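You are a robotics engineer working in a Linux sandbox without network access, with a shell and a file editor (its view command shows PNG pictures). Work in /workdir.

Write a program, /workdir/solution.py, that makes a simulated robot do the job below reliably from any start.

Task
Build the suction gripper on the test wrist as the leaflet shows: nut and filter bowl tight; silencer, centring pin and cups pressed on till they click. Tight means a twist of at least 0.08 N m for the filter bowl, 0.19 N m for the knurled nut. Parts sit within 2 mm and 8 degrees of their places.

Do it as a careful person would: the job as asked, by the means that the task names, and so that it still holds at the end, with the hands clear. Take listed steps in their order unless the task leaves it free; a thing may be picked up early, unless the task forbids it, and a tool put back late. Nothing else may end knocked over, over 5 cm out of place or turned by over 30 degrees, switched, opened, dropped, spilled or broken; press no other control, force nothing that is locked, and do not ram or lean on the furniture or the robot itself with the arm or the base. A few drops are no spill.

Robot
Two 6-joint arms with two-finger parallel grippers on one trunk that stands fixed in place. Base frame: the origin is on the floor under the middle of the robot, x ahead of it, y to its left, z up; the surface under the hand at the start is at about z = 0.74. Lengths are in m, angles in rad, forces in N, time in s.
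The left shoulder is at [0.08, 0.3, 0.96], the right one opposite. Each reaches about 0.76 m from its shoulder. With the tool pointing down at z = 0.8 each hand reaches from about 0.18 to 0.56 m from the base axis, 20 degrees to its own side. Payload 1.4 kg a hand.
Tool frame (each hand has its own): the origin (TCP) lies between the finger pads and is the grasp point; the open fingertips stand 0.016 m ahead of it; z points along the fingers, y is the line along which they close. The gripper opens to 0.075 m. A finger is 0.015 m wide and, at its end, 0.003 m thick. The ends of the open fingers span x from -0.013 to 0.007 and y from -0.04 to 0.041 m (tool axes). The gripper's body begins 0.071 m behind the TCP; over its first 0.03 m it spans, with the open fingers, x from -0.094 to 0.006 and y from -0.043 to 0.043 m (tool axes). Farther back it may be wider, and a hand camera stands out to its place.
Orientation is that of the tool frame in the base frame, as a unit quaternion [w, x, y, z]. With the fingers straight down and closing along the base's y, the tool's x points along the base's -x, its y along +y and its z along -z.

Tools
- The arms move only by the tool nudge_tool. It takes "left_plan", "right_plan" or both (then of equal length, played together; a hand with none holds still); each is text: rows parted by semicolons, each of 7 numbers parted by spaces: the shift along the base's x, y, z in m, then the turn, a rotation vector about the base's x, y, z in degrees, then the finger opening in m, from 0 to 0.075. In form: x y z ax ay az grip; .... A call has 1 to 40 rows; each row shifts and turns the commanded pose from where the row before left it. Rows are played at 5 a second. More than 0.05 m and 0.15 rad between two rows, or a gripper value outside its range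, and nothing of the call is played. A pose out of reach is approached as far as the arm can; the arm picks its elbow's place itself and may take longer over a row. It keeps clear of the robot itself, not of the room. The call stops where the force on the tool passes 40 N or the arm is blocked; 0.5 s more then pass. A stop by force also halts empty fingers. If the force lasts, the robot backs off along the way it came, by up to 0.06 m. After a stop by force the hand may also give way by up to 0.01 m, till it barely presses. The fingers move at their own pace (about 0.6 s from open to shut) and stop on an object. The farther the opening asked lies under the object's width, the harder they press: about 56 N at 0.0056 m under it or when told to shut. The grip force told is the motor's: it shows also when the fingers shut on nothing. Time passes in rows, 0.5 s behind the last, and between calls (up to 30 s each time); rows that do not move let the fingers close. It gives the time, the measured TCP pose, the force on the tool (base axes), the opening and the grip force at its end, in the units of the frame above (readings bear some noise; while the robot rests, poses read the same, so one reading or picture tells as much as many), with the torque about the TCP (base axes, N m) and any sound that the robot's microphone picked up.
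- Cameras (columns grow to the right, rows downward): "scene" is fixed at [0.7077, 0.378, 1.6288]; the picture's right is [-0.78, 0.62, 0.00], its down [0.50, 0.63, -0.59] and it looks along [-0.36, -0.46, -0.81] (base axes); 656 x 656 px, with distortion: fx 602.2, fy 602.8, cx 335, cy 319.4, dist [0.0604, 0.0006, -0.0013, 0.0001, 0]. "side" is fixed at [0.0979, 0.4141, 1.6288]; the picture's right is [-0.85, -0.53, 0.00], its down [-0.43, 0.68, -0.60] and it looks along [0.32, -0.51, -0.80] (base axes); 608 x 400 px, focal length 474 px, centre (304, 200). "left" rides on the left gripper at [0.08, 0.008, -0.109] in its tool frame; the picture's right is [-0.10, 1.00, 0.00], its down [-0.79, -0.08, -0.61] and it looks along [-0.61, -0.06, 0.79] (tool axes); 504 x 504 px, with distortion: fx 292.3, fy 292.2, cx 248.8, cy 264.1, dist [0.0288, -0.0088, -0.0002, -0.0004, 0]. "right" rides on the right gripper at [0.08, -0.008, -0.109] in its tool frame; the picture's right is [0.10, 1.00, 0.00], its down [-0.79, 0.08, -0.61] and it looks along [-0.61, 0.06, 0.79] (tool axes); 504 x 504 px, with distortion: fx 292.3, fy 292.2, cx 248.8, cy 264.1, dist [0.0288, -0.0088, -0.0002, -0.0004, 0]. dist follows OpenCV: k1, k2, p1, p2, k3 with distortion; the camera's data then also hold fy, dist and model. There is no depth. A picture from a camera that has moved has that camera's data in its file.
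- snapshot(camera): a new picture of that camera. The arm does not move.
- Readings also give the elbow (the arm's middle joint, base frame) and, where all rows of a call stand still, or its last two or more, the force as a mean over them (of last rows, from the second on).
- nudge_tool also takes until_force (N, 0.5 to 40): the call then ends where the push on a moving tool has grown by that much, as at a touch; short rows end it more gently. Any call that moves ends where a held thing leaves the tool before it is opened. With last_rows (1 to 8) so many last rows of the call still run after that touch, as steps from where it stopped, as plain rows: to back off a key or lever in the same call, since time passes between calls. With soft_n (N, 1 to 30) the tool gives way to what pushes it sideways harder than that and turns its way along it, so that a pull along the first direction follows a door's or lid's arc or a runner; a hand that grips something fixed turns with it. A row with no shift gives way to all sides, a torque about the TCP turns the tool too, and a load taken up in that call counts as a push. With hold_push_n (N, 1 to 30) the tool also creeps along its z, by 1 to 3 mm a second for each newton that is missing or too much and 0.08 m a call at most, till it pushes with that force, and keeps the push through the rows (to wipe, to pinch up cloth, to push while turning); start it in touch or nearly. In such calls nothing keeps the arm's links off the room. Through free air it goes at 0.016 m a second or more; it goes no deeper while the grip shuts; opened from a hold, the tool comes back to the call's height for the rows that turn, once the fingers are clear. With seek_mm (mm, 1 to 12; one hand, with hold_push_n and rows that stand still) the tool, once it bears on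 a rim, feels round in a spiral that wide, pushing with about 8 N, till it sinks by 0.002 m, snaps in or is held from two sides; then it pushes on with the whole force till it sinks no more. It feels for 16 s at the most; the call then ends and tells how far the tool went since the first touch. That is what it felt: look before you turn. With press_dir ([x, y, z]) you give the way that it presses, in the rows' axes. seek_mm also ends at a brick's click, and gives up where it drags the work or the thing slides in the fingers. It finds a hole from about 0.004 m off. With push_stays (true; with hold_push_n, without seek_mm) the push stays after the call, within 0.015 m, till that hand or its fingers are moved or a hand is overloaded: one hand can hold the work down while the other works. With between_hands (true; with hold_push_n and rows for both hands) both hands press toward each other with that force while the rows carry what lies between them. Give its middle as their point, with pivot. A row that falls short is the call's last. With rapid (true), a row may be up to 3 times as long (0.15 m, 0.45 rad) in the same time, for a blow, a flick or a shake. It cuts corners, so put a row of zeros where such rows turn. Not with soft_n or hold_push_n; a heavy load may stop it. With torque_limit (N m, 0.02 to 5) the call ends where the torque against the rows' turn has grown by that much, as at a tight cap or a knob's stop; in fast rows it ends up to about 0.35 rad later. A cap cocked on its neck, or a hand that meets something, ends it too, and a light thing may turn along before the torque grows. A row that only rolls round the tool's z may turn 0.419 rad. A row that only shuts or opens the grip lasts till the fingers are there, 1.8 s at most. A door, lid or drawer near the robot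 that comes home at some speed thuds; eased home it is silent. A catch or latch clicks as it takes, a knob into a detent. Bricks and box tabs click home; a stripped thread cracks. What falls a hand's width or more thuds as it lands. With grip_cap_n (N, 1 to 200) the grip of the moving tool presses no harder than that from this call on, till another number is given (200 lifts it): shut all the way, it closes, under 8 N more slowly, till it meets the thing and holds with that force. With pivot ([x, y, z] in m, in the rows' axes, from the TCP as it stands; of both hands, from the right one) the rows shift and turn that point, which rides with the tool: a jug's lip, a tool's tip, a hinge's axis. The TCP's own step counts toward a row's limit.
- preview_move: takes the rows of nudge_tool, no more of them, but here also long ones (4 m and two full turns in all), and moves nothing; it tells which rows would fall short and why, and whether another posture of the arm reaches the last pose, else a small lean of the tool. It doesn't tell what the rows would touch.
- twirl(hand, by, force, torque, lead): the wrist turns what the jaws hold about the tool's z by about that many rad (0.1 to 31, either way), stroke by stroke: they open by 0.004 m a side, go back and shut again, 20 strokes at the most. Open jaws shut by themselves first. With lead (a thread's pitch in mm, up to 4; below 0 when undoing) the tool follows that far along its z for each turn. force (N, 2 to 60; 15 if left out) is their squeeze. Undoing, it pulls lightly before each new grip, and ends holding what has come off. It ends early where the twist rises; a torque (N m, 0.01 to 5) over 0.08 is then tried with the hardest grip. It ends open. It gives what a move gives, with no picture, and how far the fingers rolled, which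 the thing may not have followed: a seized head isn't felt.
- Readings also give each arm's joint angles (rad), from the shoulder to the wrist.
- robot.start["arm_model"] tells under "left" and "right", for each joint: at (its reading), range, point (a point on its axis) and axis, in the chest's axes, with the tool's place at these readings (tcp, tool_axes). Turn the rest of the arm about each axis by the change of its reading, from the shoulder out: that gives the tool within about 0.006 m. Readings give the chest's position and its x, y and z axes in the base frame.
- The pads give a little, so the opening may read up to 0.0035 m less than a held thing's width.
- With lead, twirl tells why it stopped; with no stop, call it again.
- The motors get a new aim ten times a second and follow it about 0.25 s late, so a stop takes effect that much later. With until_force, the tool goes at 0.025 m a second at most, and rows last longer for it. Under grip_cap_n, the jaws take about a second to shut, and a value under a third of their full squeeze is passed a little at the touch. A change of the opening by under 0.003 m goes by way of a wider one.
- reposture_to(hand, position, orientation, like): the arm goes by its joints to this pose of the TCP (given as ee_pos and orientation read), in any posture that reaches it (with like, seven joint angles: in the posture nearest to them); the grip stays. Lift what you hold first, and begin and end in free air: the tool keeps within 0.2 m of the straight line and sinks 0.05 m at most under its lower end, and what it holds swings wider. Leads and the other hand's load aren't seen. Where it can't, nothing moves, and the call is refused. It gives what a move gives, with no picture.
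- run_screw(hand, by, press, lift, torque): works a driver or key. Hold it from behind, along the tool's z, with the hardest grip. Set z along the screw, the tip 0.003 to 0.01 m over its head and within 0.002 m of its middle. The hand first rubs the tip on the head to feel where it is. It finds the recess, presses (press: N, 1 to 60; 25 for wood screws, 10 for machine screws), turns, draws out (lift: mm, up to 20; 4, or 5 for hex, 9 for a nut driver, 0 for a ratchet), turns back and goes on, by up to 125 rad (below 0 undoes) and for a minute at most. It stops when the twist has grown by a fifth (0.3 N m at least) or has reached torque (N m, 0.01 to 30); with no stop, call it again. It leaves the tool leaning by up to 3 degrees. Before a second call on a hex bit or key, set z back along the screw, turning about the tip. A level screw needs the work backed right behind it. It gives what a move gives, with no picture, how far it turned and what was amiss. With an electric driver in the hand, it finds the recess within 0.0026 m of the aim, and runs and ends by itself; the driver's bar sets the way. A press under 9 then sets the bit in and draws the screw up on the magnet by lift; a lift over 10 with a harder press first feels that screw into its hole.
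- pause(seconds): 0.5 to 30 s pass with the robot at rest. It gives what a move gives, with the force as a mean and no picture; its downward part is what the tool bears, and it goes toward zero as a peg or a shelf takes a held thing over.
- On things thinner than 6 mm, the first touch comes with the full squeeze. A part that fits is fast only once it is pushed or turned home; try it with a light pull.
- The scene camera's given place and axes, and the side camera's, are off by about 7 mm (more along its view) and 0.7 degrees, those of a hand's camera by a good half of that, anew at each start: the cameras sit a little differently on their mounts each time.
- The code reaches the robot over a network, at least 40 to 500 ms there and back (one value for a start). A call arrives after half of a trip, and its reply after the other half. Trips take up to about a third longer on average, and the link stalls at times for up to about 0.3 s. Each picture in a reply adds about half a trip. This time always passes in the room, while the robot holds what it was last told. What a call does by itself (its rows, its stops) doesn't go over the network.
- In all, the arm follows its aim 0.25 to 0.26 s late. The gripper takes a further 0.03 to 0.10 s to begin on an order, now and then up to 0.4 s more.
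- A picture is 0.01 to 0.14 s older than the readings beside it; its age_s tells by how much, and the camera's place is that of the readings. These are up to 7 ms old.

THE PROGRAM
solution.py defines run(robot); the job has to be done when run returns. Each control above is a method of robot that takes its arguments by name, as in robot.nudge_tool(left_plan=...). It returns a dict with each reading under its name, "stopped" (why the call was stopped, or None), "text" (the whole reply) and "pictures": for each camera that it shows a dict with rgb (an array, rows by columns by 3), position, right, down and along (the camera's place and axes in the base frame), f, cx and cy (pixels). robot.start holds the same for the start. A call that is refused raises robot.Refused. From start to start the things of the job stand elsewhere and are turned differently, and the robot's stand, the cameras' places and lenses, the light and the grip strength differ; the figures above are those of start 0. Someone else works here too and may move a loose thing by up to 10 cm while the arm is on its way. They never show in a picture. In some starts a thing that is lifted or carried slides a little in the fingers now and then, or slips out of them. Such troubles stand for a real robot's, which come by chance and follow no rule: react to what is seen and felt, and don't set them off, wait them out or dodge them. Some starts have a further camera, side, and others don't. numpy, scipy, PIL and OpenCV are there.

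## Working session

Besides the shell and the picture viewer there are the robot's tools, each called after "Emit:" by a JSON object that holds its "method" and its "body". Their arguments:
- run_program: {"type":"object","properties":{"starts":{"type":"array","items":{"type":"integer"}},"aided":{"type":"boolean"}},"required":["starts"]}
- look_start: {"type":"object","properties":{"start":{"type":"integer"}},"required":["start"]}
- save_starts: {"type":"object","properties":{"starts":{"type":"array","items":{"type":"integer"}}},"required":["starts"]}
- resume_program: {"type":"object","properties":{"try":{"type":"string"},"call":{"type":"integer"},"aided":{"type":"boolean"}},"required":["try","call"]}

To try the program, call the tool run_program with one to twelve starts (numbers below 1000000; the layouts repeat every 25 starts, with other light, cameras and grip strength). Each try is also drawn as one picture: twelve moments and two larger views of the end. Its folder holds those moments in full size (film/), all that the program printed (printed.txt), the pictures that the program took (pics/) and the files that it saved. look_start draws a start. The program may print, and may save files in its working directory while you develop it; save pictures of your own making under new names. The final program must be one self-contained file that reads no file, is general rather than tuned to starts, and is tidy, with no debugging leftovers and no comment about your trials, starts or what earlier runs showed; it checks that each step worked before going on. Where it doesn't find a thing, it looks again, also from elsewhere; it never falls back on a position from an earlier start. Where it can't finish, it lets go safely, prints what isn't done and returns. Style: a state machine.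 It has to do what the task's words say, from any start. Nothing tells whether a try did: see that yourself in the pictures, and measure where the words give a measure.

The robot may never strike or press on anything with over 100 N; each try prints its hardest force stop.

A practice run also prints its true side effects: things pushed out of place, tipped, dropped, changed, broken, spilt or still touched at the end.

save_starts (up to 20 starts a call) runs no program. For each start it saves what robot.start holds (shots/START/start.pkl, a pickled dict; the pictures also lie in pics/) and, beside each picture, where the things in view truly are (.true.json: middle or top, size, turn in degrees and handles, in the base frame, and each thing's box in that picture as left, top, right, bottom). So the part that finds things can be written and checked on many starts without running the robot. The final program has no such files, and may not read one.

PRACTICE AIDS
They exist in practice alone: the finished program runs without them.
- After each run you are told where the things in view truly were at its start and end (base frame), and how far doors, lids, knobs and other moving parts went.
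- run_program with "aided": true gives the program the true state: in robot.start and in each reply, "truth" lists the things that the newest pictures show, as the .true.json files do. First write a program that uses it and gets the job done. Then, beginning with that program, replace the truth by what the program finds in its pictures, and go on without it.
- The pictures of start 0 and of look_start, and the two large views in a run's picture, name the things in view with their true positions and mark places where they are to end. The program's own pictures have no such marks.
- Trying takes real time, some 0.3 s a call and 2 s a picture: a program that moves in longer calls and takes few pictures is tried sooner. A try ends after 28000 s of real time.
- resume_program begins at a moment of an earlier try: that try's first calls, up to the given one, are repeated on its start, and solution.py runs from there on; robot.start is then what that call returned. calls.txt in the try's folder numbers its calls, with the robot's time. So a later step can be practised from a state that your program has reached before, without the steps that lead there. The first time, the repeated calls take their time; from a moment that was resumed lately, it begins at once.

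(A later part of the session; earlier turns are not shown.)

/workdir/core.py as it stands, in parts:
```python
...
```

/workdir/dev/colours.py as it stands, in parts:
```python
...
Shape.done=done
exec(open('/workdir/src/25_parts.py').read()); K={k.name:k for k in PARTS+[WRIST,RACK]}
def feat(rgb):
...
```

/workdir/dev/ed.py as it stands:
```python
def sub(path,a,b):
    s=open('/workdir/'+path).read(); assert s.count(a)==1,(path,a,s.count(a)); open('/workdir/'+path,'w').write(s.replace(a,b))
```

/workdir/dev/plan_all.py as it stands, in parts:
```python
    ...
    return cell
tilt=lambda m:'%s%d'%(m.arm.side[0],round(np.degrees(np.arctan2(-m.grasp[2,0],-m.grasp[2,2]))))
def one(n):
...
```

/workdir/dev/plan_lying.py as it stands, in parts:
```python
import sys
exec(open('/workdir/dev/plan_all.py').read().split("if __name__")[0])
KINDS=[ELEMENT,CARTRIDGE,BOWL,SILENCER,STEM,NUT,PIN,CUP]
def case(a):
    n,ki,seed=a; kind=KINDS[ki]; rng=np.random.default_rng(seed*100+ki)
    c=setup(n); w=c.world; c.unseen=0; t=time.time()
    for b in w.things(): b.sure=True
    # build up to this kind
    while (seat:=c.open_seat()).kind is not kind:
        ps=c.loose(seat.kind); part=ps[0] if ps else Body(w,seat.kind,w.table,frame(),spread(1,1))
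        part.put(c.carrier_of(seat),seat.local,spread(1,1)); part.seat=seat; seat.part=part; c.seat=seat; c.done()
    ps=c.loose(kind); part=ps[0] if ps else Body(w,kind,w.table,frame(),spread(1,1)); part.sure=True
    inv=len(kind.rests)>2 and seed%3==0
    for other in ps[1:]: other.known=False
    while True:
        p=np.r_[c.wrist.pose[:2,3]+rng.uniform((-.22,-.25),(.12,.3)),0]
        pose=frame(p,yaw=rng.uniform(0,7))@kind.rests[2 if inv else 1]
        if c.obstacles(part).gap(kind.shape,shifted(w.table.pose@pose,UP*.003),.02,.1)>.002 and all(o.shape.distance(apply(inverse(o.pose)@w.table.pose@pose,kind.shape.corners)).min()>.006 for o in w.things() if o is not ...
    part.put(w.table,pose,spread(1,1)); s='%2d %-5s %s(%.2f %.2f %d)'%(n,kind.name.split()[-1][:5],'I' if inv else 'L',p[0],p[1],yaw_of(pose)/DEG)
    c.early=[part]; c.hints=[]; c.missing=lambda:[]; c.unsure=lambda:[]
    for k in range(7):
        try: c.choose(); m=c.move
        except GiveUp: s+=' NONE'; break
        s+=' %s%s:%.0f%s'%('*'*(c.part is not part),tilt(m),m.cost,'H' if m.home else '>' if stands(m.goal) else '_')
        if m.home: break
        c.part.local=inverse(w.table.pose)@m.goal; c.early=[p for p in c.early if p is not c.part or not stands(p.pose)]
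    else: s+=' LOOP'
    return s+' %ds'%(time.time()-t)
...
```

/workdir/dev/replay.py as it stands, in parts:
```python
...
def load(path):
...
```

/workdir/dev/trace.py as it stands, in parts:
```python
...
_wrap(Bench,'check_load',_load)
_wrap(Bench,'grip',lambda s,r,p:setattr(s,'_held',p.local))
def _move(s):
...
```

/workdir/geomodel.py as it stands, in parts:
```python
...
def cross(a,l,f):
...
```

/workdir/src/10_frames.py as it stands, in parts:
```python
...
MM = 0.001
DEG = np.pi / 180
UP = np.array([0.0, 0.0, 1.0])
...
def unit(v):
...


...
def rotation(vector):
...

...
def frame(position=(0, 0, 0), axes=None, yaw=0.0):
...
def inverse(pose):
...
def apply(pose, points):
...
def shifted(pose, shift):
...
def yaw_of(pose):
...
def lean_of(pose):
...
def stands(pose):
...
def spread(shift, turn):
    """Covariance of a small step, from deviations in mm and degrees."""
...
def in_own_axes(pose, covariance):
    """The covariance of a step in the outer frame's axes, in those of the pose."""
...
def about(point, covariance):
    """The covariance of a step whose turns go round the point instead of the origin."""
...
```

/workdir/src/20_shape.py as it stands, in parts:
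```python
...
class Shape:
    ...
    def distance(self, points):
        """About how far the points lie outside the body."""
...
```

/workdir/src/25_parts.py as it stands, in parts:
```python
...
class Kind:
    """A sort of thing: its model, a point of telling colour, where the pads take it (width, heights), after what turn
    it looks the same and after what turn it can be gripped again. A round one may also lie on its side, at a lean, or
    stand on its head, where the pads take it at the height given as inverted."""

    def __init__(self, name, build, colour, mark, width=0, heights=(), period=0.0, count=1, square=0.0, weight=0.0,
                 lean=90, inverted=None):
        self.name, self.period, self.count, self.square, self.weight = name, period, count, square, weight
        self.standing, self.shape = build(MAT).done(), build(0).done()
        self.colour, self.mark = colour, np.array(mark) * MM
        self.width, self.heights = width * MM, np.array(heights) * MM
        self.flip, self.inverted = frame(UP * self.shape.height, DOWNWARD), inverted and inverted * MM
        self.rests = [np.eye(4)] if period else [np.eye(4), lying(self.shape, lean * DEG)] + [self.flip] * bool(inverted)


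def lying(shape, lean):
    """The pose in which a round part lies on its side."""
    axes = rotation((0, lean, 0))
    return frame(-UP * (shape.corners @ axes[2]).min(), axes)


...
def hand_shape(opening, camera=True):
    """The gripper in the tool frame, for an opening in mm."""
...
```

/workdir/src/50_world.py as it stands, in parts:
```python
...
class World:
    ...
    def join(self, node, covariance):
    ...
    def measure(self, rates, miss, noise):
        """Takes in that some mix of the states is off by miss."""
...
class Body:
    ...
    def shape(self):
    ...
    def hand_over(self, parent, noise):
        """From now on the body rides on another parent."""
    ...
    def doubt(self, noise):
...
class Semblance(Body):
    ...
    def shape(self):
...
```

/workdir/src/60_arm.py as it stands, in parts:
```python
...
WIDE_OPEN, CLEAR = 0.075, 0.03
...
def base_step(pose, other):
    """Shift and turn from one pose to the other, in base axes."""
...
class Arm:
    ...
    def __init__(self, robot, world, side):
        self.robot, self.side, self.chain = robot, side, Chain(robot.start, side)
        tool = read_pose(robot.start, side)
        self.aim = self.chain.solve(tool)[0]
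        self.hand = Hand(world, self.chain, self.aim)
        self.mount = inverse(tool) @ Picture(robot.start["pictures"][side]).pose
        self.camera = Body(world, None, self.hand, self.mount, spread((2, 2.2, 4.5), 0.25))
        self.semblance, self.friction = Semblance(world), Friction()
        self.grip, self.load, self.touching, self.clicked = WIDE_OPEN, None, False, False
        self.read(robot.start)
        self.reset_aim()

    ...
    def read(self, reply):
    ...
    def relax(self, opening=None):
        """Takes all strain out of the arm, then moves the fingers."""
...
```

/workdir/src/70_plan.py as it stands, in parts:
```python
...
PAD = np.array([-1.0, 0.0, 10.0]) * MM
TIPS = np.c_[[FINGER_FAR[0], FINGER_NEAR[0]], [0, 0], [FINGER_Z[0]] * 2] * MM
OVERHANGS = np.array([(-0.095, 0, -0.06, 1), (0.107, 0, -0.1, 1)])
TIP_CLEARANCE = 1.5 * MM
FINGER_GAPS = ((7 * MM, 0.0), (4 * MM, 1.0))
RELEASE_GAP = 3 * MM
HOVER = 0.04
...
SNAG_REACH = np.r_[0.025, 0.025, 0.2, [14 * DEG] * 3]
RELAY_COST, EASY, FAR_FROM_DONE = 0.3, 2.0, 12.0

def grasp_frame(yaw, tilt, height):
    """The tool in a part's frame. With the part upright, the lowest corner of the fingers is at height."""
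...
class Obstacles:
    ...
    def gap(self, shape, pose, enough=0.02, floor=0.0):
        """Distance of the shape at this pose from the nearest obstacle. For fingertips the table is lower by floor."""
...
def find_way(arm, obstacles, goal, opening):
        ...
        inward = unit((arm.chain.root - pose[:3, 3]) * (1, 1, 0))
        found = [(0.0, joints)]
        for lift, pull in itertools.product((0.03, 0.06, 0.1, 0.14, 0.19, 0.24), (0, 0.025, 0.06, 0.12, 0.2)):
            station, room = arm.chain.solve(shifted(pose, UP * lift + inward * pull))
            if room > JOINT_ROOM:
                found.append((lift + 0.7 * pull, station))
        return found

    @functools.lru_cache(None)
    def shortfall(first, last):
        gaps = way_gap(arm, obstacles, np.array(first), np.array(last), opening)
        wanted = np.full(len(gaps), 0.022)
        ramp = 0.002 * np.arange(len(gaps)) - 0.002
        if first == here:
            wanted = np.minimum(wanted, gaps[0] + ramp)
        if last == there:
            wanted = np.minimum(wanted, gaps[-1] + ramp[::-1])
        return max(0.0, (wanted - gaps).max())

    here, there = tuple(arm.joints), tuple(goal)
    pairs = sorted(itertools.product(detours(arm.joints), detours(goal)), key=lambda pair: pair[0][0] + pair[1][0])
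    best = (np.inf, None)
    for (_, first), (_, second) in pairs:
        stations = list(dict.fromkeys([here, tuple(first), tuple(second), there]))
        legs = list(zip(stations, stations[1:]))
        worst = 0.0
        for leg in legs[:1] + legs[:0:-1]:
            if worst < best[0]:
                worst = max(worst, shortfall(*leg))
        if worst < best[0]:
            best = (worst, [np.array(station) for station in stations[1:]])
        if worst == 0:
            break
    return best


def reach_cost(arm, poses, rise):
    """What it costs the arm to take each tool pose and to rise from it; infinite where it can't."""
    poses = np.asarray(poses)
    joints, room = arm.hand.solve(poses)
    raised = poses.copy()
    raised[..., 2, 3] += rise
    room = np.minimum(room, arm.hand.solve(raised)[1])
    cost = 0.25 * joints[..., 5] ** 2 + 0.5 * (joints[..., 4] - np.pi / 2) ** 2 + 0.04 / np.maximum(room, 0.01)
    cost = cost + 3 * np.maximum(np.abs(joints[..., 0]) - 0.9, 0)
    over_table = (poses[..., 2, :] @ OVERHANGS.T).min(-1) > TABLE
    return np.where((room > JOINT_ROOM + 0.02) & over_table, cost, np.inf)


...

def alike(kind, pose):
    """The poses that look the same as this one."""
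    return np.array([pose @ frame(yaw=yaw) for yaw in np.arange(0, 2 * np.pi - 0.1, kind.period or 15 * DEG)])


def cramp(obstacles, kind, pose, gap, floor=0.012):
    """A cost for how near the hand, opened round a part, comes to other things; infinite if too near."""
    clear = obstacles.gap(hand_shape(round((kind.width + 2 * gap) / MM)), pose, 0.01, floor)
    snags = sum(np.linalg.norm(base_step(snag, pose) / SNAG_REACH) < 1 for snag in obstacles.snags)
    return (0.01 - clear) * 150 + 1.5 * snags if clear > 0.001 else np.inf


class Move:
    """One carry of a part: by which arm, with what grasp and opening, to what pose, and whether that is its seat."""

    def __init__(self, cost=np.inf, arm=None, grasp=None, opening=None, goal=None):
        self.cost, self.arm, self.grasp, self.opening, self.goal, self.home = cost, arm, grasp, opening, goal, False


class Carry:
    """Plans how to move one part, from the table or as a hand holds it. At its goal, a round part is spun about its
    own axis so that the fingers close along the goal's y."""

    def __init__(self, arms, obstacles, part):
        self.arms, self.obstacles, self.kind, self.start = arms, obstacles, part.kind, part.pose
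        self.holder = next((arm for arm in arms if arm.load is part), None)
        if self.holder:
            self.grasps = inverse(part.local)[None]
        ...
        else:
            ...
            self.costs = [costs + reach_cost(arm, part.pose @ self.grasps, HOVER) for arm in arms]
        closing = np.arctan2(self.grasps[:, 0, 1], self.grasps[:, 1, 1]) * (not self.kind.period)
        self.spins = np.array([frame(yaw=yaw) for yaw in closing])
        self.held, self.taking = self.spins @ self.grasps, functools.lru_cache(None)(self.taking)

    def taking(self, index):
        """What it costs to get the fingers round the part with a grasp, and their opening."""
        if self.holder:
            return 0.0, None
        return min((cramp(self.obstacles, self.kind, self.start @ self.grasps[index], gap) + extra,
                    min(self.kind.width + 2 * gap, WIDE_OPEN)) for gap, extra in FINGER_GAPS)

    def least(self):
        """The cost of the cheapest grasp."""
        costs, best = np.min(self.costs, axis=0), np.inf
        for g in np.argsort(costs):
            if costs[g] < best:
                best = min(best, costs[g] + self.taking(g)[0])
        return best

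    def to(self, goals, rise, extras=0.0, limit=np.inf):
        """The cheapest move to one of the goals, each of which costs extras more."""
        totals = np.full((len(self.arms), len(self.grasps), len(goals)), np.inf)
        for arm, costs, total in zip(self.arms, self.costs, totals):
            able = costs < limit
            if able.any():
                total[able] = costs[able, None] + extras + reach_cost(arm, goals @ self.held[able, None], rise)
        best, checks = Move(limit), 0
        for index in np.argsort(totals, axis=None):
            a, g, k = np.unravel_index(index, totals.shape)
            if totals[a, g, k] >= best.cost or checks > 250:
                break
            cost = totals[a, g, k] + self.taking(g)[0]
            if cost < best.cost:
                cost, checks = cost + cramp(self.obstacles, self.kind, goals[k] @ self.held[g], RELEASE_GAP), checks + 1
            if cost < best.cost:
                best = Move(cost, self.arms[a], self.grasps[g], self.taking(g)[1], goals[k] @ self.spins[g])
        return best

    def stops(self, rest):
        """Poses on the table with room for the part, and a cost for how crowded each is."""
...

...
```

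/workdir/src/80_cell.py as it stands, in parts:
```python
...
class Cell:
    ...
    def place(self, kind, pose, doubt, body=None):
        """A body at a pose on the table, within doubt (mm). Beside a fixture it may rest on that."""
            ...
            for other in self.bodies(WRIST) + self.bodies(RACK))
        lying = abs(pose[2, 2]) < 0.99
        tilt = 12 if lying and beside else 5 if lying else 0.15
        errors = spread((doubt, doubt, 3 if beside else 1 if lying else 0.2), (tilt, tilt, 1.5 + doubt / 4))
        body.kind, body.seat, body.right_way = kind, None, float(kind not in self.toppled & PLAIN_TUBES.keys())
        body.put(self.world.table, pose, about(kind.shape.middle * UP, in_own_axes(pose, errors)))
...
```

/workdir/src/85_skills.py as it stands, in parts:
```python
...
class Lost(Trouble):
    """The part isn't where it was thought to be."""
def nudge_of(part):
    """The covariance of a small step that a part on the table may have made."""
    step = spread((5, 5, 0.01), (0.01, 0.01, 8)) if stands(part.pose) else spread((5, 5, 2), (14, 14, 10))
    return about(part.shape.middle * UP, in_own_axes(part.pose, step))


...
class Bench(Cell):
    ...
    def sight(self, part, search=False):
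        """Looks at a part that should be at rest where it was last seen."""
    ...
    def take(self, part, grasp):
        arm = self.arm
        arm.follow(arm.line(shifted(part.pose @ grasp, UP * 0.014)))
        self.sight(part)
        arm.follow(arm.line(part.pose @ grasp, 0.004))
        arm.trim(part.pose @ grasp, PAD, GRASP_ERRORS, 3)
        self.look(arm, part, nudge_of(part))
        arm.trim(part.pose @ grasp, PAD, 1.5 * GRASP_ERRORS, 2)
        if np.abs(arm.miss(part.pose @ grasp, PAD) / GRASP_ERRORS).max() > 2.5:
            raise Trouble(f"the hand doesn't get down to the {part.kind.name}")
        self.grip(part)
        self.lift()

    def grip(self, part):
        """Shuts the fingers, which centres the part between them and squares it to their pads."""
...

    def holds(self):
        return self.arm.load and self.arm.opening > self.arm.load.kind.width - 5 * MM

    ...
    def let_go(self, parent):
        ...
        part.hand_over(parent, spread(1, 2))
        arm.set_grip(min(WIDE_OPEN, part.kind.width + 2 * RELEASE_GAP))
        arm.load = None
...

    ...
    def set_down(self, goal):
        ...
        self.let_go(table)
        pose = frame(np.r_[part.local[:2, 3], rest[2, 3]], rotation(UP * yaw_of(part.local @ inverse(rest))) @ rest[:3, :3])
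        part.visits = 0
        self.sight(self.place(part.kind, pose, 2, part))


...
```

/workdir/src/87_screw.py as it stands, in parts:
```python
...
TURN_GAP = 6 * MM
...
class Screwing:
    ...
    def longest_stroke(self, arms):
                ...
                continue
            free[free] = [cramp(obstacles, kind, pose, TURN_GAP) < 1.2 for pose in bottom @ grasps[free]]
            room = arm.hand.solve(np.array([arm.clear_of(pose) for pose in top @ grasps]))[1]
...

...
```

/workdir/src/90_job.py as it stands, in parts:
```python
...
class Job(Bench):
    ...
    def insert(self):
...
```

```bash
cd /workdir && df -h . | tail -1 && cat > dev/rolls.py <<'E'
import pickle,sys,numpy as np
for run in sys.argv[1:]:
    f=open(f'/workdir/runs/{run}/rec.pkl','rb'); S={}; n=-1; t=0
    while True:
        try: name,k,r=pickle.load(f)
        except Exception: break
        n+=1; t=r.get('time',t)
        if name!='snapshot': continue
        for th in r.get('truth') or []:
            if th['tilt']>60 and th['tilt']<120 and th['centre'][2]<.757 and th['foot_top_z'][0]<.742: S.setdefault(th['name'],[]).append((t,n,*th['centre'][:2]))
    for name,s in S.items():
        s=np.array(s); out=[]; last=s[0]; 
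        for a,b in zip(s,s[1:]):
            d=np.hypot(*(b-a)[2:])*1000
            if d>2.5 and b[0]-a[0]<40 and d/max(b[0]-a[0],1)<9: out.append('%d:%.1f'%(b[1],d/max(b[0]-a[0],.5)))
        print(run[-2:],name[-6:],len(s),' '.join(out)[:330])
E
python dev/rolls.py 026_start78 026_start83 026_start85 026_start87 025_start53 025_start58 025_start61 025_start62
```

```text
/dev/vda        252G   13G   69G  16% /
78 lencer 20 125:4.6
78 r bowl 18 
78 tridge 378 
78 lement 265 482:0.2 543:0.9 559:0.2 607:0.7 673:0.3 677:1.1 718:1.5 887:0.5 951:0.2 1036:0.8 1064:0.4
78 p stem 265 
83 ed nut 204 101:3.8 174:0.8 178:0.5 197:0.7 217:0.8 263:0.6 340:2.9 705:0.7 723:0.4
83 lencer 92 381:3.8 406:1.4 459:1.2 505:1.3 509:0.6 647:2.1
83 r bowl 1139 
83 ng pin 1014 
83 tridge 971 1131:0.8 1264:4.2
83 lement 710 1793:3.8 1933:0.9 1949:0.5 2030:0.2 2354:0.9 2483:0.3 2613:1.1 2853:0.2 3019:1.6 3041:0.1 3062:0.2 3383:1.4 3401:0.4
83 p stem 713 3234:1.6
85 lencer 230 130:0.9 148:1.8 458:0.9 476:0.3 480:0.7 527:0.9
85 r bowl 147 619:5.5
85 on cup 170 
85 ng pin 707 710:1.5 730:1.5 750:0.5 770:0.2 774:0.6 790:0.2 854:0.8 873:2.8 893:4.1 897:0.7 913:0.2 1013:3.2 1017:0.6 1101:1.6 2202:2.1 2206:0.7 2222:0.3 2226:0.6 2242:0.2 2266:0.7 2280:8.6 2282:1.6 2392:7.4 2394:1.3 2414:1.8 2454:1.8 2474:1.7 2478:0.6 2495:0.2 2519:0.2 2536:3.6 2556:4.3 2576:1.6 2580:1.0 2596:0.4
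85 tridge 678 976:0.3 992:2.9 1057:3.5
85 lement 352 1228:0.3 1291:0.3 1331:0.2 1393:0.4 1413:0.4 1609:0.3 1629:0.3 1649:0.3 1653:0.6 1669:0.3 1749:0.3 2161:5.7
85 p stem 516 
87 on cup 5 
87 lencer 477 242:0.2 308:0.2 875:0.2 1007:1.1 1135:0.6 1561:2.1 1565:0.7
87 r bowl 574 
87 ed nut 5 1807:1.0
87 tridge 23 1933:5.5 1964:3.3
87 lement 371 2028:0.4 2072:0.8 2089:0.4 2093:1.1 2109:0.4 2113:1.2 2129:0.4 2173:1.1 2189:0.3 2269:0.2 2289:0.2 2313:1.0 2329:0.3 2369:0.3 2389:0.3 2393:1.3 2410:0.3 2431:0.2 2471:0.2 2475:1.1 2492:0.5 2512:0.2 2558:0.2 2598:0.3 2618:0.2 2638:0.3 2718:0.2 2722:1.3 2738:0.5 2758:0.2 2762:1.2 2778:0.3 2802:1.0 2851:0.2 2871:0.2 2891:0.2 2952:0
87 p stem 441 
53 r bowl 47 
53 ng pin 41 
53 tridge 35 
53 lement 29 
53 p stem 23 
58 lencer 52 
58 r bowl 46 
58 ng pin 40 
58 on cup 34 
58 tridge 28 
58 p stem 18 
61 p stem 102 
61 lencer 51 
61 r bowl 43 255:0.2
61 tridge 29 
61 lement 23 
62 lencer 57 287:6.4
62 r bowl 51 
62 ng pin 45 
62 tridge 35 
62 p stem 23 
```

```bash
cd /workdir && python dev/ov.py 026s83:1115,1117,1121,1125 ov 60 4 && python dev/ov.py 026s85:1042,1044,1046,1049 ov 60 4 >/dev/null; cp v/a.png v/b.png; python dev/ov.py 026s83:1115,1117,1121,1125 ov 60 4; python -c "
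import cv2,numpy as np
a,b=cv2.imread('/workdir/v/a.png'),cv2.imread('/workdir/v/b.png'); cv2.imwrite('/workdir/v/a.png',cv2.resize(np.vstack([a,b]),None,fx=.7,fy=.7,interpolation=cv2.INTER_AREA)); print(a.shape)"
```

```text
(960, 1440, 3)
```

View /workdir/v/a.png

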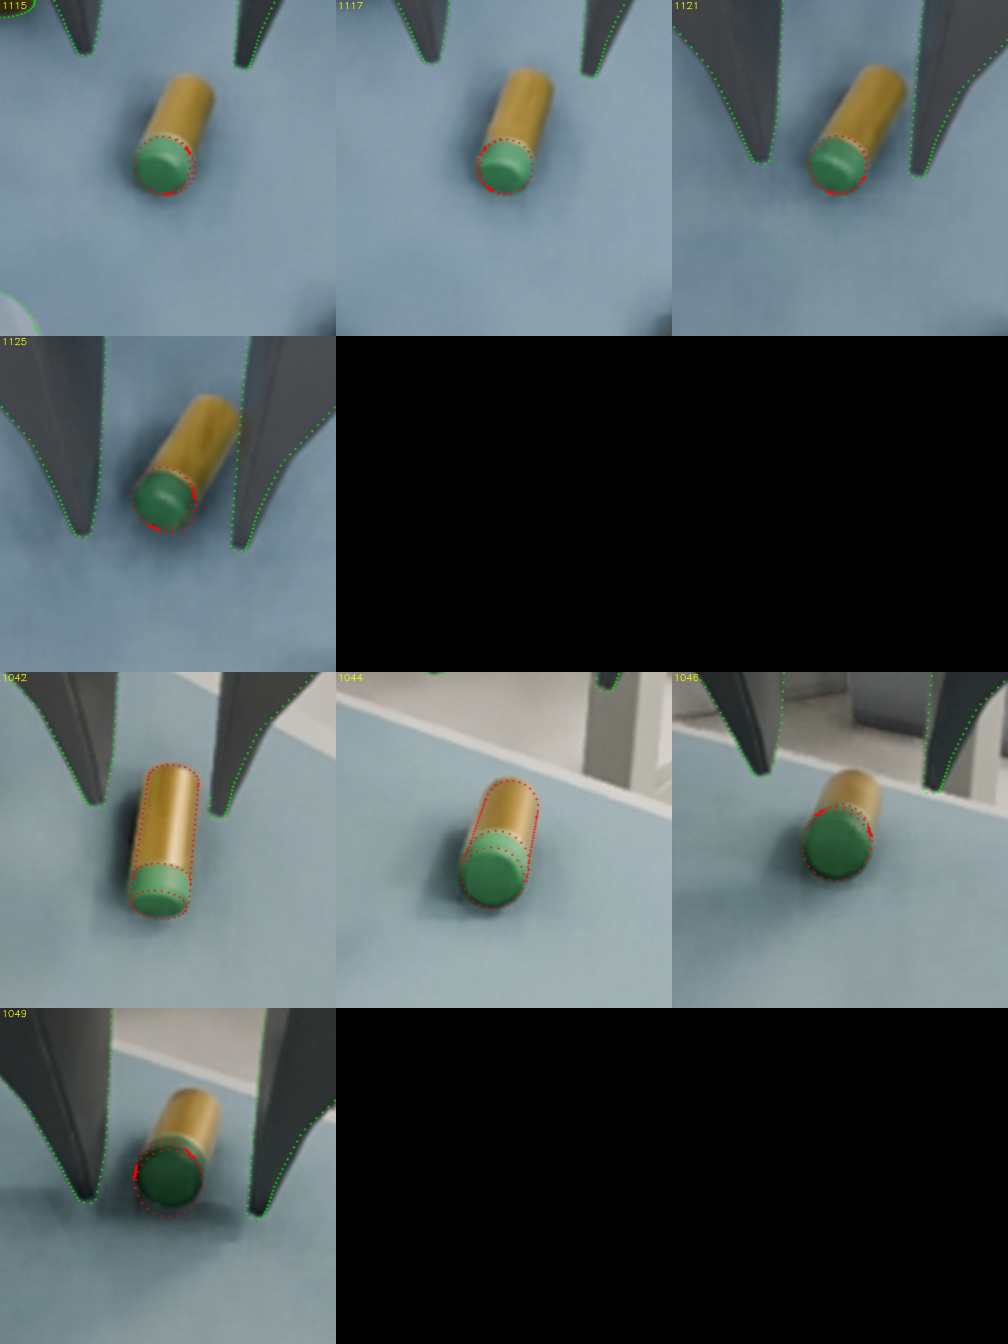

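```bash
cd /workdir && cat > /tmp/e.py <<'E'
import sys; sys.path.insert(0,'/workdir/dev')
from ed import sub
P='src/70_plan.py'
sub(P,"OVERHANGS = np.array([(-0.095, 0, -0.06, 1), (0.107, 0, -0.1, 1)])","OVERHANGS = np.array([(-0.102, 0, -0.053, 1), (0.11, 0, -0.097, 1)])")
s=open('/workdir/'+P).read()
a=s.index('@functools.lru_cache(None)\ndef standing_grasps'); b=s.index('def alike(')
s=s[:a]+'''@functools.lru_cache(None)
def upright_grasps(kind, inverted):
    """Candidate grasps of a part on its foot or on its head, as tool poses in its frame, and their costs."""
    yaws = np.arange(0, 2 * np.pi - 0.1, kind.square or 15 * DEG)
    base, heights, tilts = (kind.flip, [kind.inverted], range(-40, 51, 5)) if inverted else (np.eye(4), kind.heights, range(-20, 51, 5))
    choices = list(itertools.product(yaws, tilts, enumerate(heights)))
    return (np.array([base @ grasp_frame(yaw, tilt * DEG, height) for yaw, tilt, (_, height) in choices]),
            np.array([((tilt - 12) / (40 if inverted else 22)) ** 2 + 0.8 * rank for _, tilt, (rank, _) in choices]))


def lying_grasps(kind, pose):
    """The same for a round part on its side. The fingers close level, across it or on its ends, just over the table."""
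    up, floor = pose[2, :3], apply(pose, kind.shape.corners)[:, 2].min()
    grasps, costs = [], []
    for side, tilt in itertools.product((-1, 1), np.arange(-40, 51, 5) * DEG):
        across = grasp_frame(np.arctan2(-side * up[1], -side * up[0]), tilt + side * lean_of(pose), kind.heights[0])
        axes = pose[:3, :3].T @ grasp_frame(np.arctan2(pose[1, 2], pose[0, 2]) + side * np.pi / 2, tilt, 0)[:3, :3]
        for grasp, extra in ((across, 0.0), (frame(kind.shape.middle * UP - axes @ PAD, axes), 2.0)):
            lack = floor + TIP_CLEARANCE - apply(pose @ grasp, TIPS)[:, 2].min()
            grasps.append(shifted(grasp, max(lack, 0) * up * (1, 1, 0) / (up[:2] @ up[:2])))
            costs.append(((tilt - 5 * DEG) / (40 * DEG)) ** 2 + extra)
    return np.array(grasps), np.array(costs)


def grasps_of(kind, pose):
    return upright_grasps(kind, pose[2, 2] < 0) if abs(pose[2, 2]) > 0.95 else lying_grasps(kind, pose)


def endwise(grasp):
    return abs(grasp[2, 1]) > 0.7


def span(kind, grasp):
    """How far the part holds the fingers apart."""
    return kind.shape.height if endwise(grasp) else kind.width


def spins_of(kind, grasps):
    """For each grasp, the turn of a round part about its axis that makes the fingers close along its y or, if they
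    hold its ends, point along its x."""
    yaws = [np.arctan2(-grasp[1, 2], grasp[0, 2]) if endwise(grasp) else np.arctan2(*grasp[:2, 1]) for grasp in grasps]
    return np.array([frame(yaw=0.0 if kind.period else yaw) for yaw in yaws])


'''+s[b:]
a=s.index('def cramp('); b=s.index('class Move')
s=s[:a]+'''def cramp(obstacles, kind, pose, grasp, gap):
    """A cost for how near the hand, opened round a part at this pose, comes to other things; infinite if too near."""
    tool = pose @ grasp
    clear = obstacles.gap(hand_shape(round((span(kind, grasp) + 2 * gap) / MM)), tool, 0.01, 0.012)
    snags = sum(np.linalg.norm(base_step(snag, tool) / SNAG_REACH) < 1 for snag in obstacles.snags)
    return (0.01 - clear) * 150 + 1.5 * snags if clear > 0.001 else np.inf


'''+s[b:]
open('/workdir/'+P,'w').write(s)
sub(P,'''    """Plans how to move one part, from the table or as a hand holds it. At its goal, a round part is spun about its
    own axis so that the fingers close along the goal's y."""''','''    """Plans how to move one part, from the table or as a hand holds it."""''')
sub(P,'''        closing = np.arctan2(self.grasps[:, 0, 1], self.grasps[:, 1, 1]) * (not self.kind.period)
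        self.spins = np.array([frame(yaw=yaw) for yaw in closing])
''','''        self.spins = spins_of(self.kind, self.grasps)
''')
sub(P,'''        return min((cramp(self.obstacles, self.kind, self.start @ self.grasps[index], gap) + extra,
                    min(self.kind.width + 2 * gap, WIDE_OPEN)) for gap, extra in FINGER_GAPS)''','''        grasp = self.grasps[index]
        return min((cramp(self.obstacles, self.kind, self.start, grasp, gap) + extra,
                    min(span(self.kind, grasp) + 2 * gap, WIDE_OPEN)) for gap, extra in FINGER_GAPS)''')
sub(P,"cramp(self.obstacles, self.kind, goals[k] @ self.held[g], RELEASE_GAP), checks","cramp(self.obstacles, self.kind, goals[k], self.held[g], RELEASE_GAP), checks")
s=open('/workdir/'+P).read()
a=s.index('    def stops(self, rest)')
s=s[:a]+'''    def spots(self, rest):
        """Frames on the table with room for the part, and a cost for how crowded each is. One that may roll needs more."""
        obstacles, upright = self.obstacles, abs(rest[2, 2]) > 0.99
        x, y = (grid.ravel() for grid in np.meshgrid(np.arange(-0.21, 0.03, 0.02), np.arange(-0.32, 0.33, 0.02)))
        spots = np.c_[x, y, 0 * x] + np.r_[obstacles.wrist[:2], obstacles.table]
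        clear = np.min([shape.distance(apply(inverse(pose), spots + UP * 0.005)) for shape, pose in obstacles.bodies], 0)
        clear = np.minimum(clear, np.hypot(x, y) - 0.09)
        clear = clear - self.kind.shape.radius if upright else np.min([clear, x + 0.24, 0.32 - abs(y)], 0) - 2 * self.kind.shape.size
        free = clear > min(0.012, np.sort(clear)[-3])
        yaws = [0.0] if upright and not self.kind.period else np.arange(0, (self.kind.period or 2 * np.pi) - 0.1, 15 * DEG)
        return (np.array([frame(spot, yaw=yaw) for spot in spots[free] for yaw in yaws]),
                np.repeat(25 * np.maximum(0.045 - clear[free], 0), len(yaws)))

    def releases(self, rest):
        """The poses on a spot from which the part sinks into the rest, and their costs. A toppled one may lean."""
        kind = self.kind
        turns = alike(kind, rest)[::1 if kind.period else 2 if abs(rest[2, 2]) > 0.99 else 12]
        sway = (kind.sway if stands(rest) else LYING_SWAY) * (self.held[:, 2, 2].max() > -0.7 and abs(rest[2, 2] + 1) > 0.01)
        leans = sorted({-sway, 0.0, sway})
        return (np.array([grounded(kind.shape, turn @ frame(axes=rotation((0, lean, 0)))) for turn in turns for lean in leans]),
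                np.tile(0.7 * (np.array(leans) != 0), len(turns)))

    def ranked_stops(self, rest, goals, rise):
        """The best poses to set the part down in, with the cost of the move from there to one of the goals."""
        grasps, costs = grasps_of(self.kind, rest)
        held, (spots, crowding) = spins_of(self.kind, grasps) @ grasps, self.spots(rest)
        stops, onward, taken = spots @ rest, np.full(len(spots), FAR_FROM_DONE), np.zeros(len(spots), int)
        for arm in self.arms:
            placing = costs[:, None] + reach_cost(arm, goals @ held[:, None], rise)
            for g, k in enumerate(placing.argmin(1)):
                if placing[g, k] < onward.max():
                    cost = placing[g, k] + cramp(self.obstacles, self.kind, goals[k], held[g], RELEASE_GAP)
                    cost = cost + reach_cost(arm, stops @ grasps[g], HOVER)
                    onward, taken = np.minimum(onward, cost), np.where(cost < onward, g, taken)
        extras = onward + crowding + RELAY_COST
        keep = np.argsort(extras)[:400]
        if not stands(rest):
            extras[keep] += [min(cramp(self.obstacles, self.kind, stops[k], grasps[taken[k]], 7 * MM), 9) for k in keep]
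        releases, costs = self.releases(rest)
        return (spots[keep, None] @ releases).reshape(-1, 4, 4), (extras[keep, None] + costs).ravel()

    def best(self, goals, rise, may_seat):
        """The next move toward one of the goals: straight there, to a stop on the table, or for want of that to one
        where the part lies on its side or stands on its head."""
        move = self.to(goals, rise) if may_seat else Move()
        move.home = True
        for rest in self.kind.rests:
            if move.cost > EASY:
                stops, extras = self.ranked_stops(rest, goals, rise)
                relay = self.to(stops, HOVER, extras, move.cost)
                move, goals, rise = relay if relay.arm else move, stops[::5], HOVER
            if move.arm:
                break
        return move
'''
open('/workdir/'+P,'w').write(s)
sub(P,"RELAY_COST, EASY,","LYING_SWAY = 25 * DEG\nRELAY_COST, EASY,")
sub('src/87_screw.py',"[cramp(obstacles, kind, pose, TURN_GAP) < 1.2 for pose in bottom @ grasps[free]]","[cramp(obstacles, kind, bottom, grasp, TURN_GAP) < 1.2 for grasp in grasps[free]]")
Q='src/25_parts.py'
sub(Q,'''        self.rests = [np.eye(4)] if period else [np.eye(4), lying(self.shape, lean * DEG)] + [self.flip] * bool(inverted)


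def lying(shape, lean):
    """The pose in which a round part lies on its side."""
    axes = rotation((0, lean, 0))
    return frame(-UP * (shape.corners @ axes[2]).min(), axes)
''','''        self.rests, self.sway = [np.eye(4)], 0.0
        if not period:
            self.rests += [grounded(self.shape, frame(axes=rotation((0, lean * DEG, 0))))] + [self.flip] * bool(inverted)
            self.sway = np.arctan2(self.shape.walls[0, 2], self.shape.height / 2) / 2

    def settled(self, pose):
        """The pose in which it comes to rest from this one over the table."""
        sinking = min((lean_of(rest) - lean_of(pose) for rest in self.rests), key=abs)
        return grounded(self.shape, frame(pose[:3, 3], rotation(unit(np.cross(UP, pose[:3, 2])) * sinking) @ pose[:3, :3]))


def grounded(shape, pose):
    return shifted(pose, -UP * apply(pose, shape.corners)[:, 2].min())
''')
sub(Q,'''stand on its head, where the pads take it at the height given as inverted."""''','''stand on its head, where the pads take it at the height given as inverted. From its sway it falls back on its foot."""''')
S='src/85_skills.py'
sub(S,'''    step = spread((5, 5, 0.01), (0.01, 0.01, 8)) if stands(part.pose) else spread((5, 5, 2), (14, 14, 10))
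    return about(part.shape.middle * UP, in_own_axes(part.pose, step))''','''    return about(part.shape.middle * UP, in_own_axes(part.pose, spread((5, 5, 0.01), (0.01, 0.01, 8))))''')
sub(S,'''        arm = self.arm
        arm.relax(0.0)
        if not -5 * MM < arm.opening - part.kind.width < 3 * MM:
            raise Lost(f"the fingers missed the {part.kind.name}")
        part.hand_over(arm.hand, np.zeros((6, 6)))
        part.doubt(in_own_axes(part.local, spread((0.3, 2, 0.3), (1.5, 0.5, 1.5))))
        across, own = part.local[1, :3], self.world.own(part)
        middle = UP * part.kind.heights[0]
        rates = [np.r_[across, np.cross(middle, across)] @ own, np.r_[0, 0, 0, np.cross(UP, across)] @ own]
        self.world.measure(np.array(rates), -np.array([apply(part.local, middle)[1], across[2]]),
                           np.diag([0.4 * MM, 0.6 * DEG]) ** 2)
''','''        arm = self.arm
        arm.relax(0.0)
        arm.span = span(part.kind, grasp)
        if not -5 * MM < arm.opening - arm.span < 3 * MM:
            raise Lost(f"the fingers missed the {part.kind.name}")
        part.hand_over(arm.hand, np.zeros((6, 6)))
        part.doubt(in_own_axes(part.local, spread((0.3, 2, 0.3), (1.5, 0.5, 1.5))))
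        across, own = part.local[1, :3], self.world.own(part)
        middle, squared = (UP * arm.span / 2, 0.0) if endwise(grasp) else (UP * part.kind.heights[0], 1.0)
        rates = [np.r_[across, np.cross(middle, across)] @ own, np.r_[0, 0, 0, squared * np.cross(UP, across)] @ own]
        self.world.measure(np.array(rates), -np.array([apply(part.local, middle)[1], squared * across[2]]),
                           np.diag([0.4 * MM, 0.6 * DEG]) ** 2)
''')
sub(S,"        self.grip(part)\n","        self.grip(part, grasp)\n")
sub(S,"def grip(self, part):","def grip(self, part, grasp):")
sub(S,"self.arm.opening > self.arm.load.kind.width - 5 * MM","self.arm.opening > self.arm.span - 5 * MM")
sub(S,"min(WIDE_OPEN, part.kind.width + 2 * RELEASE_GAP)","min(WIDE_OPEN, arm.span + 2 * RELEASE_GAP)")
sub(S,'''        pose = frame(np.r_[part.local[:2, 3], rest[2, 3]], rotation(UP * yaw_of(part.local @ inverse(rest))) @ rest[:3, :3])
        part.visits = 0
        self.sight(self.place(part.kind, pose, 2, part))''','''        part.visits = 0
        self.sight(self.place(part.kind, part.kind.settled(part.local), 2, part))''')
sub('src/60_arm.py',"self.grip, self.load, self.touching, self.clicked = WIDE_OPEN, None, False, False","self.grip, self.load, self.span, self.touching, self.clicked = WIDE_OPEN, None, 0.0, False, False")
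C='src/80_cell.py'
sub(C,'''        lying = abs(pose[2, 2]) < 0.99
        tilt = 12 if lying and beside else 5 if lying else 0.15
        errors = spread((doubt, doubt, 3 if beside else 1 if lying else 0.2), (tilt, tilt, 1.5 + doubt / 4))
''','''        lying = abs(pose[2, 2]) < 0.95
        tilt = 12 if lying and beside else 1 if lying else 0.15
        pose = kind.settled(pose) if lying and not beside else pose
        errors = spread((doubt, doubt, 3 if beside else 0.2), (tilt, tilt, 1.5 + doubt / 4))
''')
sub('dev/trace.py',"lambda s,r,p:setattr(s,'_held',p.local)","lambda s,r,p,g:setattr(s,'_held',p.local)")
E
python /tmp/e.py && grep -n "lying(" src/*.py dev/*.py | head; export OMP_NUM_THREADS=1 OPENBLAS_NUM_THREADS=1; sed -i "s/tilt=lambda m:'%s%d'%(m.arm.side\[0\],/tilt=lambda m:'%s%d'%(m.arm.side[0]+'E'*int(endwise(m.grasp)),/" dev/plan_all.py; time python dev/plan_lying.py 0,1,2,3,4,5,6,7 4
```

```text
 2 eleme L(0.28 -0.01 6) r65:3_ r28:1> r15:1H 21s
 6 eleme L(0.56 -0.02 115) l-45:4_ r33:2> r20:1H 13s
10 eleme L(0.49 -0.19 11) rE19:4_ r65:3_ r23:1> r15:1H 34s
11 eleme L(0.44 0.03 -153) r-55:4_ r-13:2> r15:1H 16s
 2 cartr L(0.45 0.07 57) l60:4> r15:1H 7s
 6 cartr L(0.59 -0.16 -45) rE58:5_ r60:4> r15:1H 13s
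10 cartr L(0.61 -0.26 -164) *r15:1> NONE 36s
11 cartr L(0.41 -0.24 139) r-50:4> r10:1H 5s
Still running in the background as job /tmp/bash_jobs.1000/551f8f33df5e (pid 9697).
```

```bash
cd /workdir && kill -- -$(cat /tmp/bash_jobs.1000/551f8f33df5e/pid); cat /tmp/bash_jobs.1000/551f8f33df5e/stdout | tail -n +9; cat > /tmp/e.py <<'E'
import sys; sys.path.insert(0,'/workdir/dev')
from ed import sub
P='src/70_plan.py'
s=open('/workdir/'+P).read()
a=s.index('def spins_of('); b=s.index('def alike(')
s=s[:a]+'''def holds_of(kind, grasps):
    """The different ways in which the grasps hold a part, and which of them each gives. A round part is spun about its
    axis so that the fingers close along its y or, if they hold its ends, point along its x."""
    yaws = [np.arctan2(-grasp[1, 2], grasp[0, 2]) if endwise(grasp) else np.arctan2(*grasp[:2, 1]) for grasp in grasps]
    spun = grasps if kind.period else np.array([frame(yaw=yaw) for yaw in yaws]) @ grasps
    _, first, which = np.unique(spun.round(5) + 0.0, axis=0, return_index=True, return_inverse=True)
    return spun[first], which.ravel()


def cheapest(costs, further, limit=np.inf, most=None):
    """The least sum under the limit of a cost and a further one that takes long to find, and its index."""
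    best = (limit, None)
    for index in np.argsort(costs)[:most]:
        if costs[index] < best[0] and (cost := costs[index] + further(index)) < best[0]:
            best = (cost, index)
    return best


'''+s[b:]
a=s.index('        self.spins = spins_of'); b=s.index('    def taking(')
s=s[:a]+'''        self.holds, self.which = holds_of(self.kind, self.grasps)
        self.taking = functools.lru_cache(None)(self.taking)

'''+s[b:]
a=s.index('    def taking('); b=s.index('    def spots(')
s=s[:a]+'''    def taking(self, index):
        """What it costs to get the fingers round the part with a grasp, and their opening."""
        if self.holder:
            return 0.0, None
        grasp = self.grasps[index]
        return min((cramp(self.obstacles, self.kind, self.start, grasp, gap) + extra,
                    min(span(self.kind, grasp) + 2 * gap, WIDE_OPEN)) for gap, extra in FINGER_GAPS)

    def pick(self, costs, limit=np.inf):
        return cheapest(costs, lambda index: self.taking(index)[0], limit)

    def least(self):
        """The cost of the cheapest grasp."""
        return self.pick(np.min(self.costs, axis=0))[0]

    def placing(self, hold, goals, costs, limit):
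        return cheapest(costs, lambda k: cramp(self.obstacles, self.kind, goals[k], hold, RELEASE_GAP), limit, 24)

    def to(self, goals, rise, extras=0.0, limit=np.inf):
        """The cheapest move to one of the goals, each of which costs extras more."""
        options, best = [], Move(limit)
        for arm, costs in zip(self.arms, self.costs):
            able = np.unique(self.which[costs < limit])
            for h, ends in zip(able, extras + reach_cost(arm, goals @ self.holds[able, None], rise)):
                options.append((arm, self.holds[h], np.where(self.which == h, costs, np.inf), ends))
        for arm, hold, starts, ends in sorted(options, key=lambda option: option[2].min() + option[3].min()):
            if starts.min() + ends.min() >= best.cost:
                break
            first, g = self.pick(starts, best.cost - ends.min())
            second, k = (None, None) if g is None else self.placing(hold, goals, ends, best.cost - first)
            if k is not None:
                best = Move(first + second, arm, self.grasps[g], self.taking(g)[1], goals[k] @ hold @ inverse(self.grasps[g]))
        return best

'''+s[b:]
a=s.index('        held, (spots, crowding)'); b=s.index('        extras = onward + crowding')
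s=s[:a]+'''        (holds, which), (spots, crowding) = holds_of(self.kind, grasps), self.spots(rest)
        stops, onward, taken = spots @ rest, np.full(len(spots), FAR_FROM_DONE), np.zeros(len(spots), int)
        for arm in self.arms:
            for h, ends in enumerate(reach_cost(arm, goals @ holds[:, None], rise)):
                group = np.flatnonzero(which == h)
                end, k = self.placing(holds[h], goals, ends + costs[group[0]], onward.max())
                for g in group if k is not None else ():
                    cost = end + reach_cost(arm, stops @ grasps[g], HOVER)
                    onward, taken = np.minimum(onward, cost), np.where(cost < onward, g, taken)
'''+s[b:]
s=s.replace("self.held[:, 2, 2].max()","self.holds[:, 2, 2].max()")
open('/workdir/'+P,'w').write(s)
E
python /tmp/e.py; export OMP_NUM_THREADS=1 OPENBLAS_NUM_THREADS=1; time timeout 500 python dev/plan_lying.py 0,1,2,3,4,5,6,7 4
```

```text
 2 eleme L(0.28 -0.01 6) l65:3_ l38:2> r10:1H 15s
 6 eleme L(0.56 -0.02 115) l-45:4_ r33:2> r20:1H 10s
10 eleme L(0.49 -0.19 11) rE19:4_ r65:3_ r23:1> r15:1H 19s
11 eleme L(0.44 0.03 -153) r-55:4_ r-13:2> r15:1H 10s
 2 cartr L(0.45 0.07 57) l60:4> r15:1H 5s
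 6 cartr L(0.59 -0.16 -45) rE58:5_ r-50:3> r10:1H 12s
10 cartr L(0.61 -0.26 -164) *r15:1> NONE 22s
11 cartr L(0.41 -0.24 139) r-50:4> r10:1H 3s
 2 bowl  I(0.36 -0.29 0) r160:3_ r115:1_ r70:2_ r31:1> r15:0H 21s
 6 bowl  L(0.33 -0.03 -29) rE22:6_ r41:1> r20:0H 7s
10 bowl  L(0.46 -0.09 85) l-60:3_ r-16:1> r15:0H 9s
11 bowl  I(0.53 0.04 0) l-145:3_ l-110:2_ l-60:3_ l-16:1> r20:0H 20s
 2 silen I(0.30 -0.32 0) r160:3_ r115:1_ r65:3> r20:1H 18s
 6 silen L(0.38 -0.23 72) r105:2_ r65:3> r15:1H 12s
10 silen L(0.35 -0.38 -14) r95:3_ r65:3> r15:1H 11s
11 silen I(0.42 0.11 0) r-135:3_ r-105:2_ r-55:3> r10:1H 19s
 2 stem  L(0.59 -0.17 31) NONE 11s
 6 stem  L(0.56 0.03 86) l-50:4> r15:0H 2s
10 stem  L(0.46 -0.11 -111) r-50:3> r10:0H 4s
11 stem  L(0.33 -0.35 136) r-95:2_ r-50:3> r15:0H 20s
 2 nut   I(0.55 -0.01 0) r-145:3_ r-105:1_ r-55:2_ r-14:1> r10:0H 26s
 6 nut   L(0.49 0.19 38) l95:2_ l65:2_ l39:1> r15:0H 22s
10 nut   L(0.58 -0.43 -29) *r10:2> NONE 35s
11 nut   I(0.52 0.03 0) r-145:3_ r-105:1_ r-55:2_ r-14:1> r15:0H 27s
 2 pin   L(0.40 0.09 -106) r-50:3> r15:1H 12s
 6 pin   L(0.61 -0.33 49) r115:2_ r60:3> r15:1H 21s
10 pin   L(0.57 -0.34 39) r100:3_ r60:3> r15:1H 19s
11 pin   L(0.29 -0.19 59) r60:3> r15:1H 8s
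 2 cup   I(0.49 0.04 0) l-140:3_ r-56:3> r15:0H 30s
 6 cup   L(0.41 0.19 67) l46:2> r15:0H 8s
10 cup   L(0.37 -0.28 -5) r101:1_ r66:2> r15:0H 27s
11 cup   I(0.49 0.02 0) l-140:2_ r-56:3> r15:1H 30s
real	4m42.551s
user	7m45.770s
sys	0m56.790s
```

```bash
cd /workdir && sed -i "s/c.part.local=inverse(w.table.pose)@m.goal;/c.part.local=c.part.kind.settled(inverse(w.table.pose)@m.goal);/; s/if stands(m.goal) else '_')/if m.goal[2,2]>.9 else 'I' if m.goal[2,2]<-.9 else '_')/" dev/plan_lying.py && sed -i "s/part.local=inverse(w.table.pose)@m.goal;/part.local=part.kind.settled(inverse(w.table.pose)@m.goal);/; s/if stands(m.goal) else/if m.goal[2,2]>.9 else/" dev/plan_all.py; export OMP_NUM_THREADS=1 OPENBLAS_NUM_THREADS=1; time timeout 280 python dev/plan_lying.py 0,2,5,7 4;  time timeout 290 python dev/plan_all.py
```

```text
 2 eleme L(0.28 -0.01 6) l65:3> r10:1H 8s
 6 eleme L(0.56 -0.02 115) l-45:4> r20:1H 4s
10 eleme L(0.49 -0.19 11) rE19:4_ r65:3> r15:1H 23s
11 eleme L(0.44 0.03 -153) r-55:4> r15:1H 8s
 2 bowl  I(0.36 -0.29 0) r160:3_ r70:2> r15:0H 12s
 6 bowl  L(0.33 -0.03 -29) rE22:6> r20:0H 5s
10 bowl  L(0.46 -0.09 85) l-60:3> r15:0H 3s
11 bowl  I(0.53 0.04 0) l-145:3_ l-60:3> r20:1H 8s
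 2 nut   I(0.55 -0.01 0) r-145:3_ r-55:2> r10:0H 11s
 6 nut   L(0.49 0.19 38) l95:2_ l65:2> r15:0H 12s
10 nut   L(0.58 -0.43 -29) *r10:2> NONE 34s
11 nut   I(0.52 0.03 0) r-145:3_ r-55:2> r15:0H 12s
 2 cup   I(0.49 0.04 0) l-140:3_ r-36:2> r15:0H 28s
 6 cup   L(0.41 0.19 67) l46:2> r15:0H 7s
10 cup   L(0.37 -0.28 -5) r101:1_ r66:2> r15:0H 25s
11 cup   I(0.49 0.02 0) l-140:2_ r-36:2> r15:1H 27s
 0 cup*:r25!1> bod:l10!4> 6s
 1 ste*:r105!5_ ste*:r60!3> 26s
 2 bod*:r35!6> cou:r15!3> pla:l30!2> 12s
 3 cou:l35!4> bod:r45!5 man:l10!3> cup:r45!3 12s
 4 ele:r20!2> ste:r15!1> 18s
 5 bod:l15!4> ste:l30!2> pla:l15!2> 5s
 6 bod:l5!3> pla:l35!3> cup:r40!3 10s
 7 ste*:r103!6_ ste*:r60!3> ele:l45!3 man:l10!2> pla:l15!2> 25s
 8 cou:l15!3> bod:l10!3> 9s
 9 10s
10 cup*:r10!1> man:l20!2> 15s
11 cou:l40!4 bod:l5!4> sil:l25!3> pla:l10!2> cup:l35!2> 18s
12 ele:r15!2> pla:l30!3> 18s
13 sil:l10!2> ste:r10!1> 13s
14 cou:l10!3> bod:r25!3 sil:l20!2> pla:l10!2> 23s
15 cou:l10!3> bod:l10!3> pla:l30!3> 15s
16 14s
17 11s
18 ele:r10!1> ste:r40!3> 23s
19 ste*:r15!1> pin:r20!3 9s
20 cou:l15!3> bod:r35!3 man:l10!2> 10s
21 3s
22 cou:l10!3> bod:l10!4> car:l30!3 20s
23 bod:l10!4> pla:l45!5> 9s
24 cou:r15!3> pla:r30!2> cup:r40!2> 13s
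real	2m7.904s
user	3m29.801s
sys	0m23.151s

real	3m7.155s
user	5m47.056s
sys	0m12.234s
```

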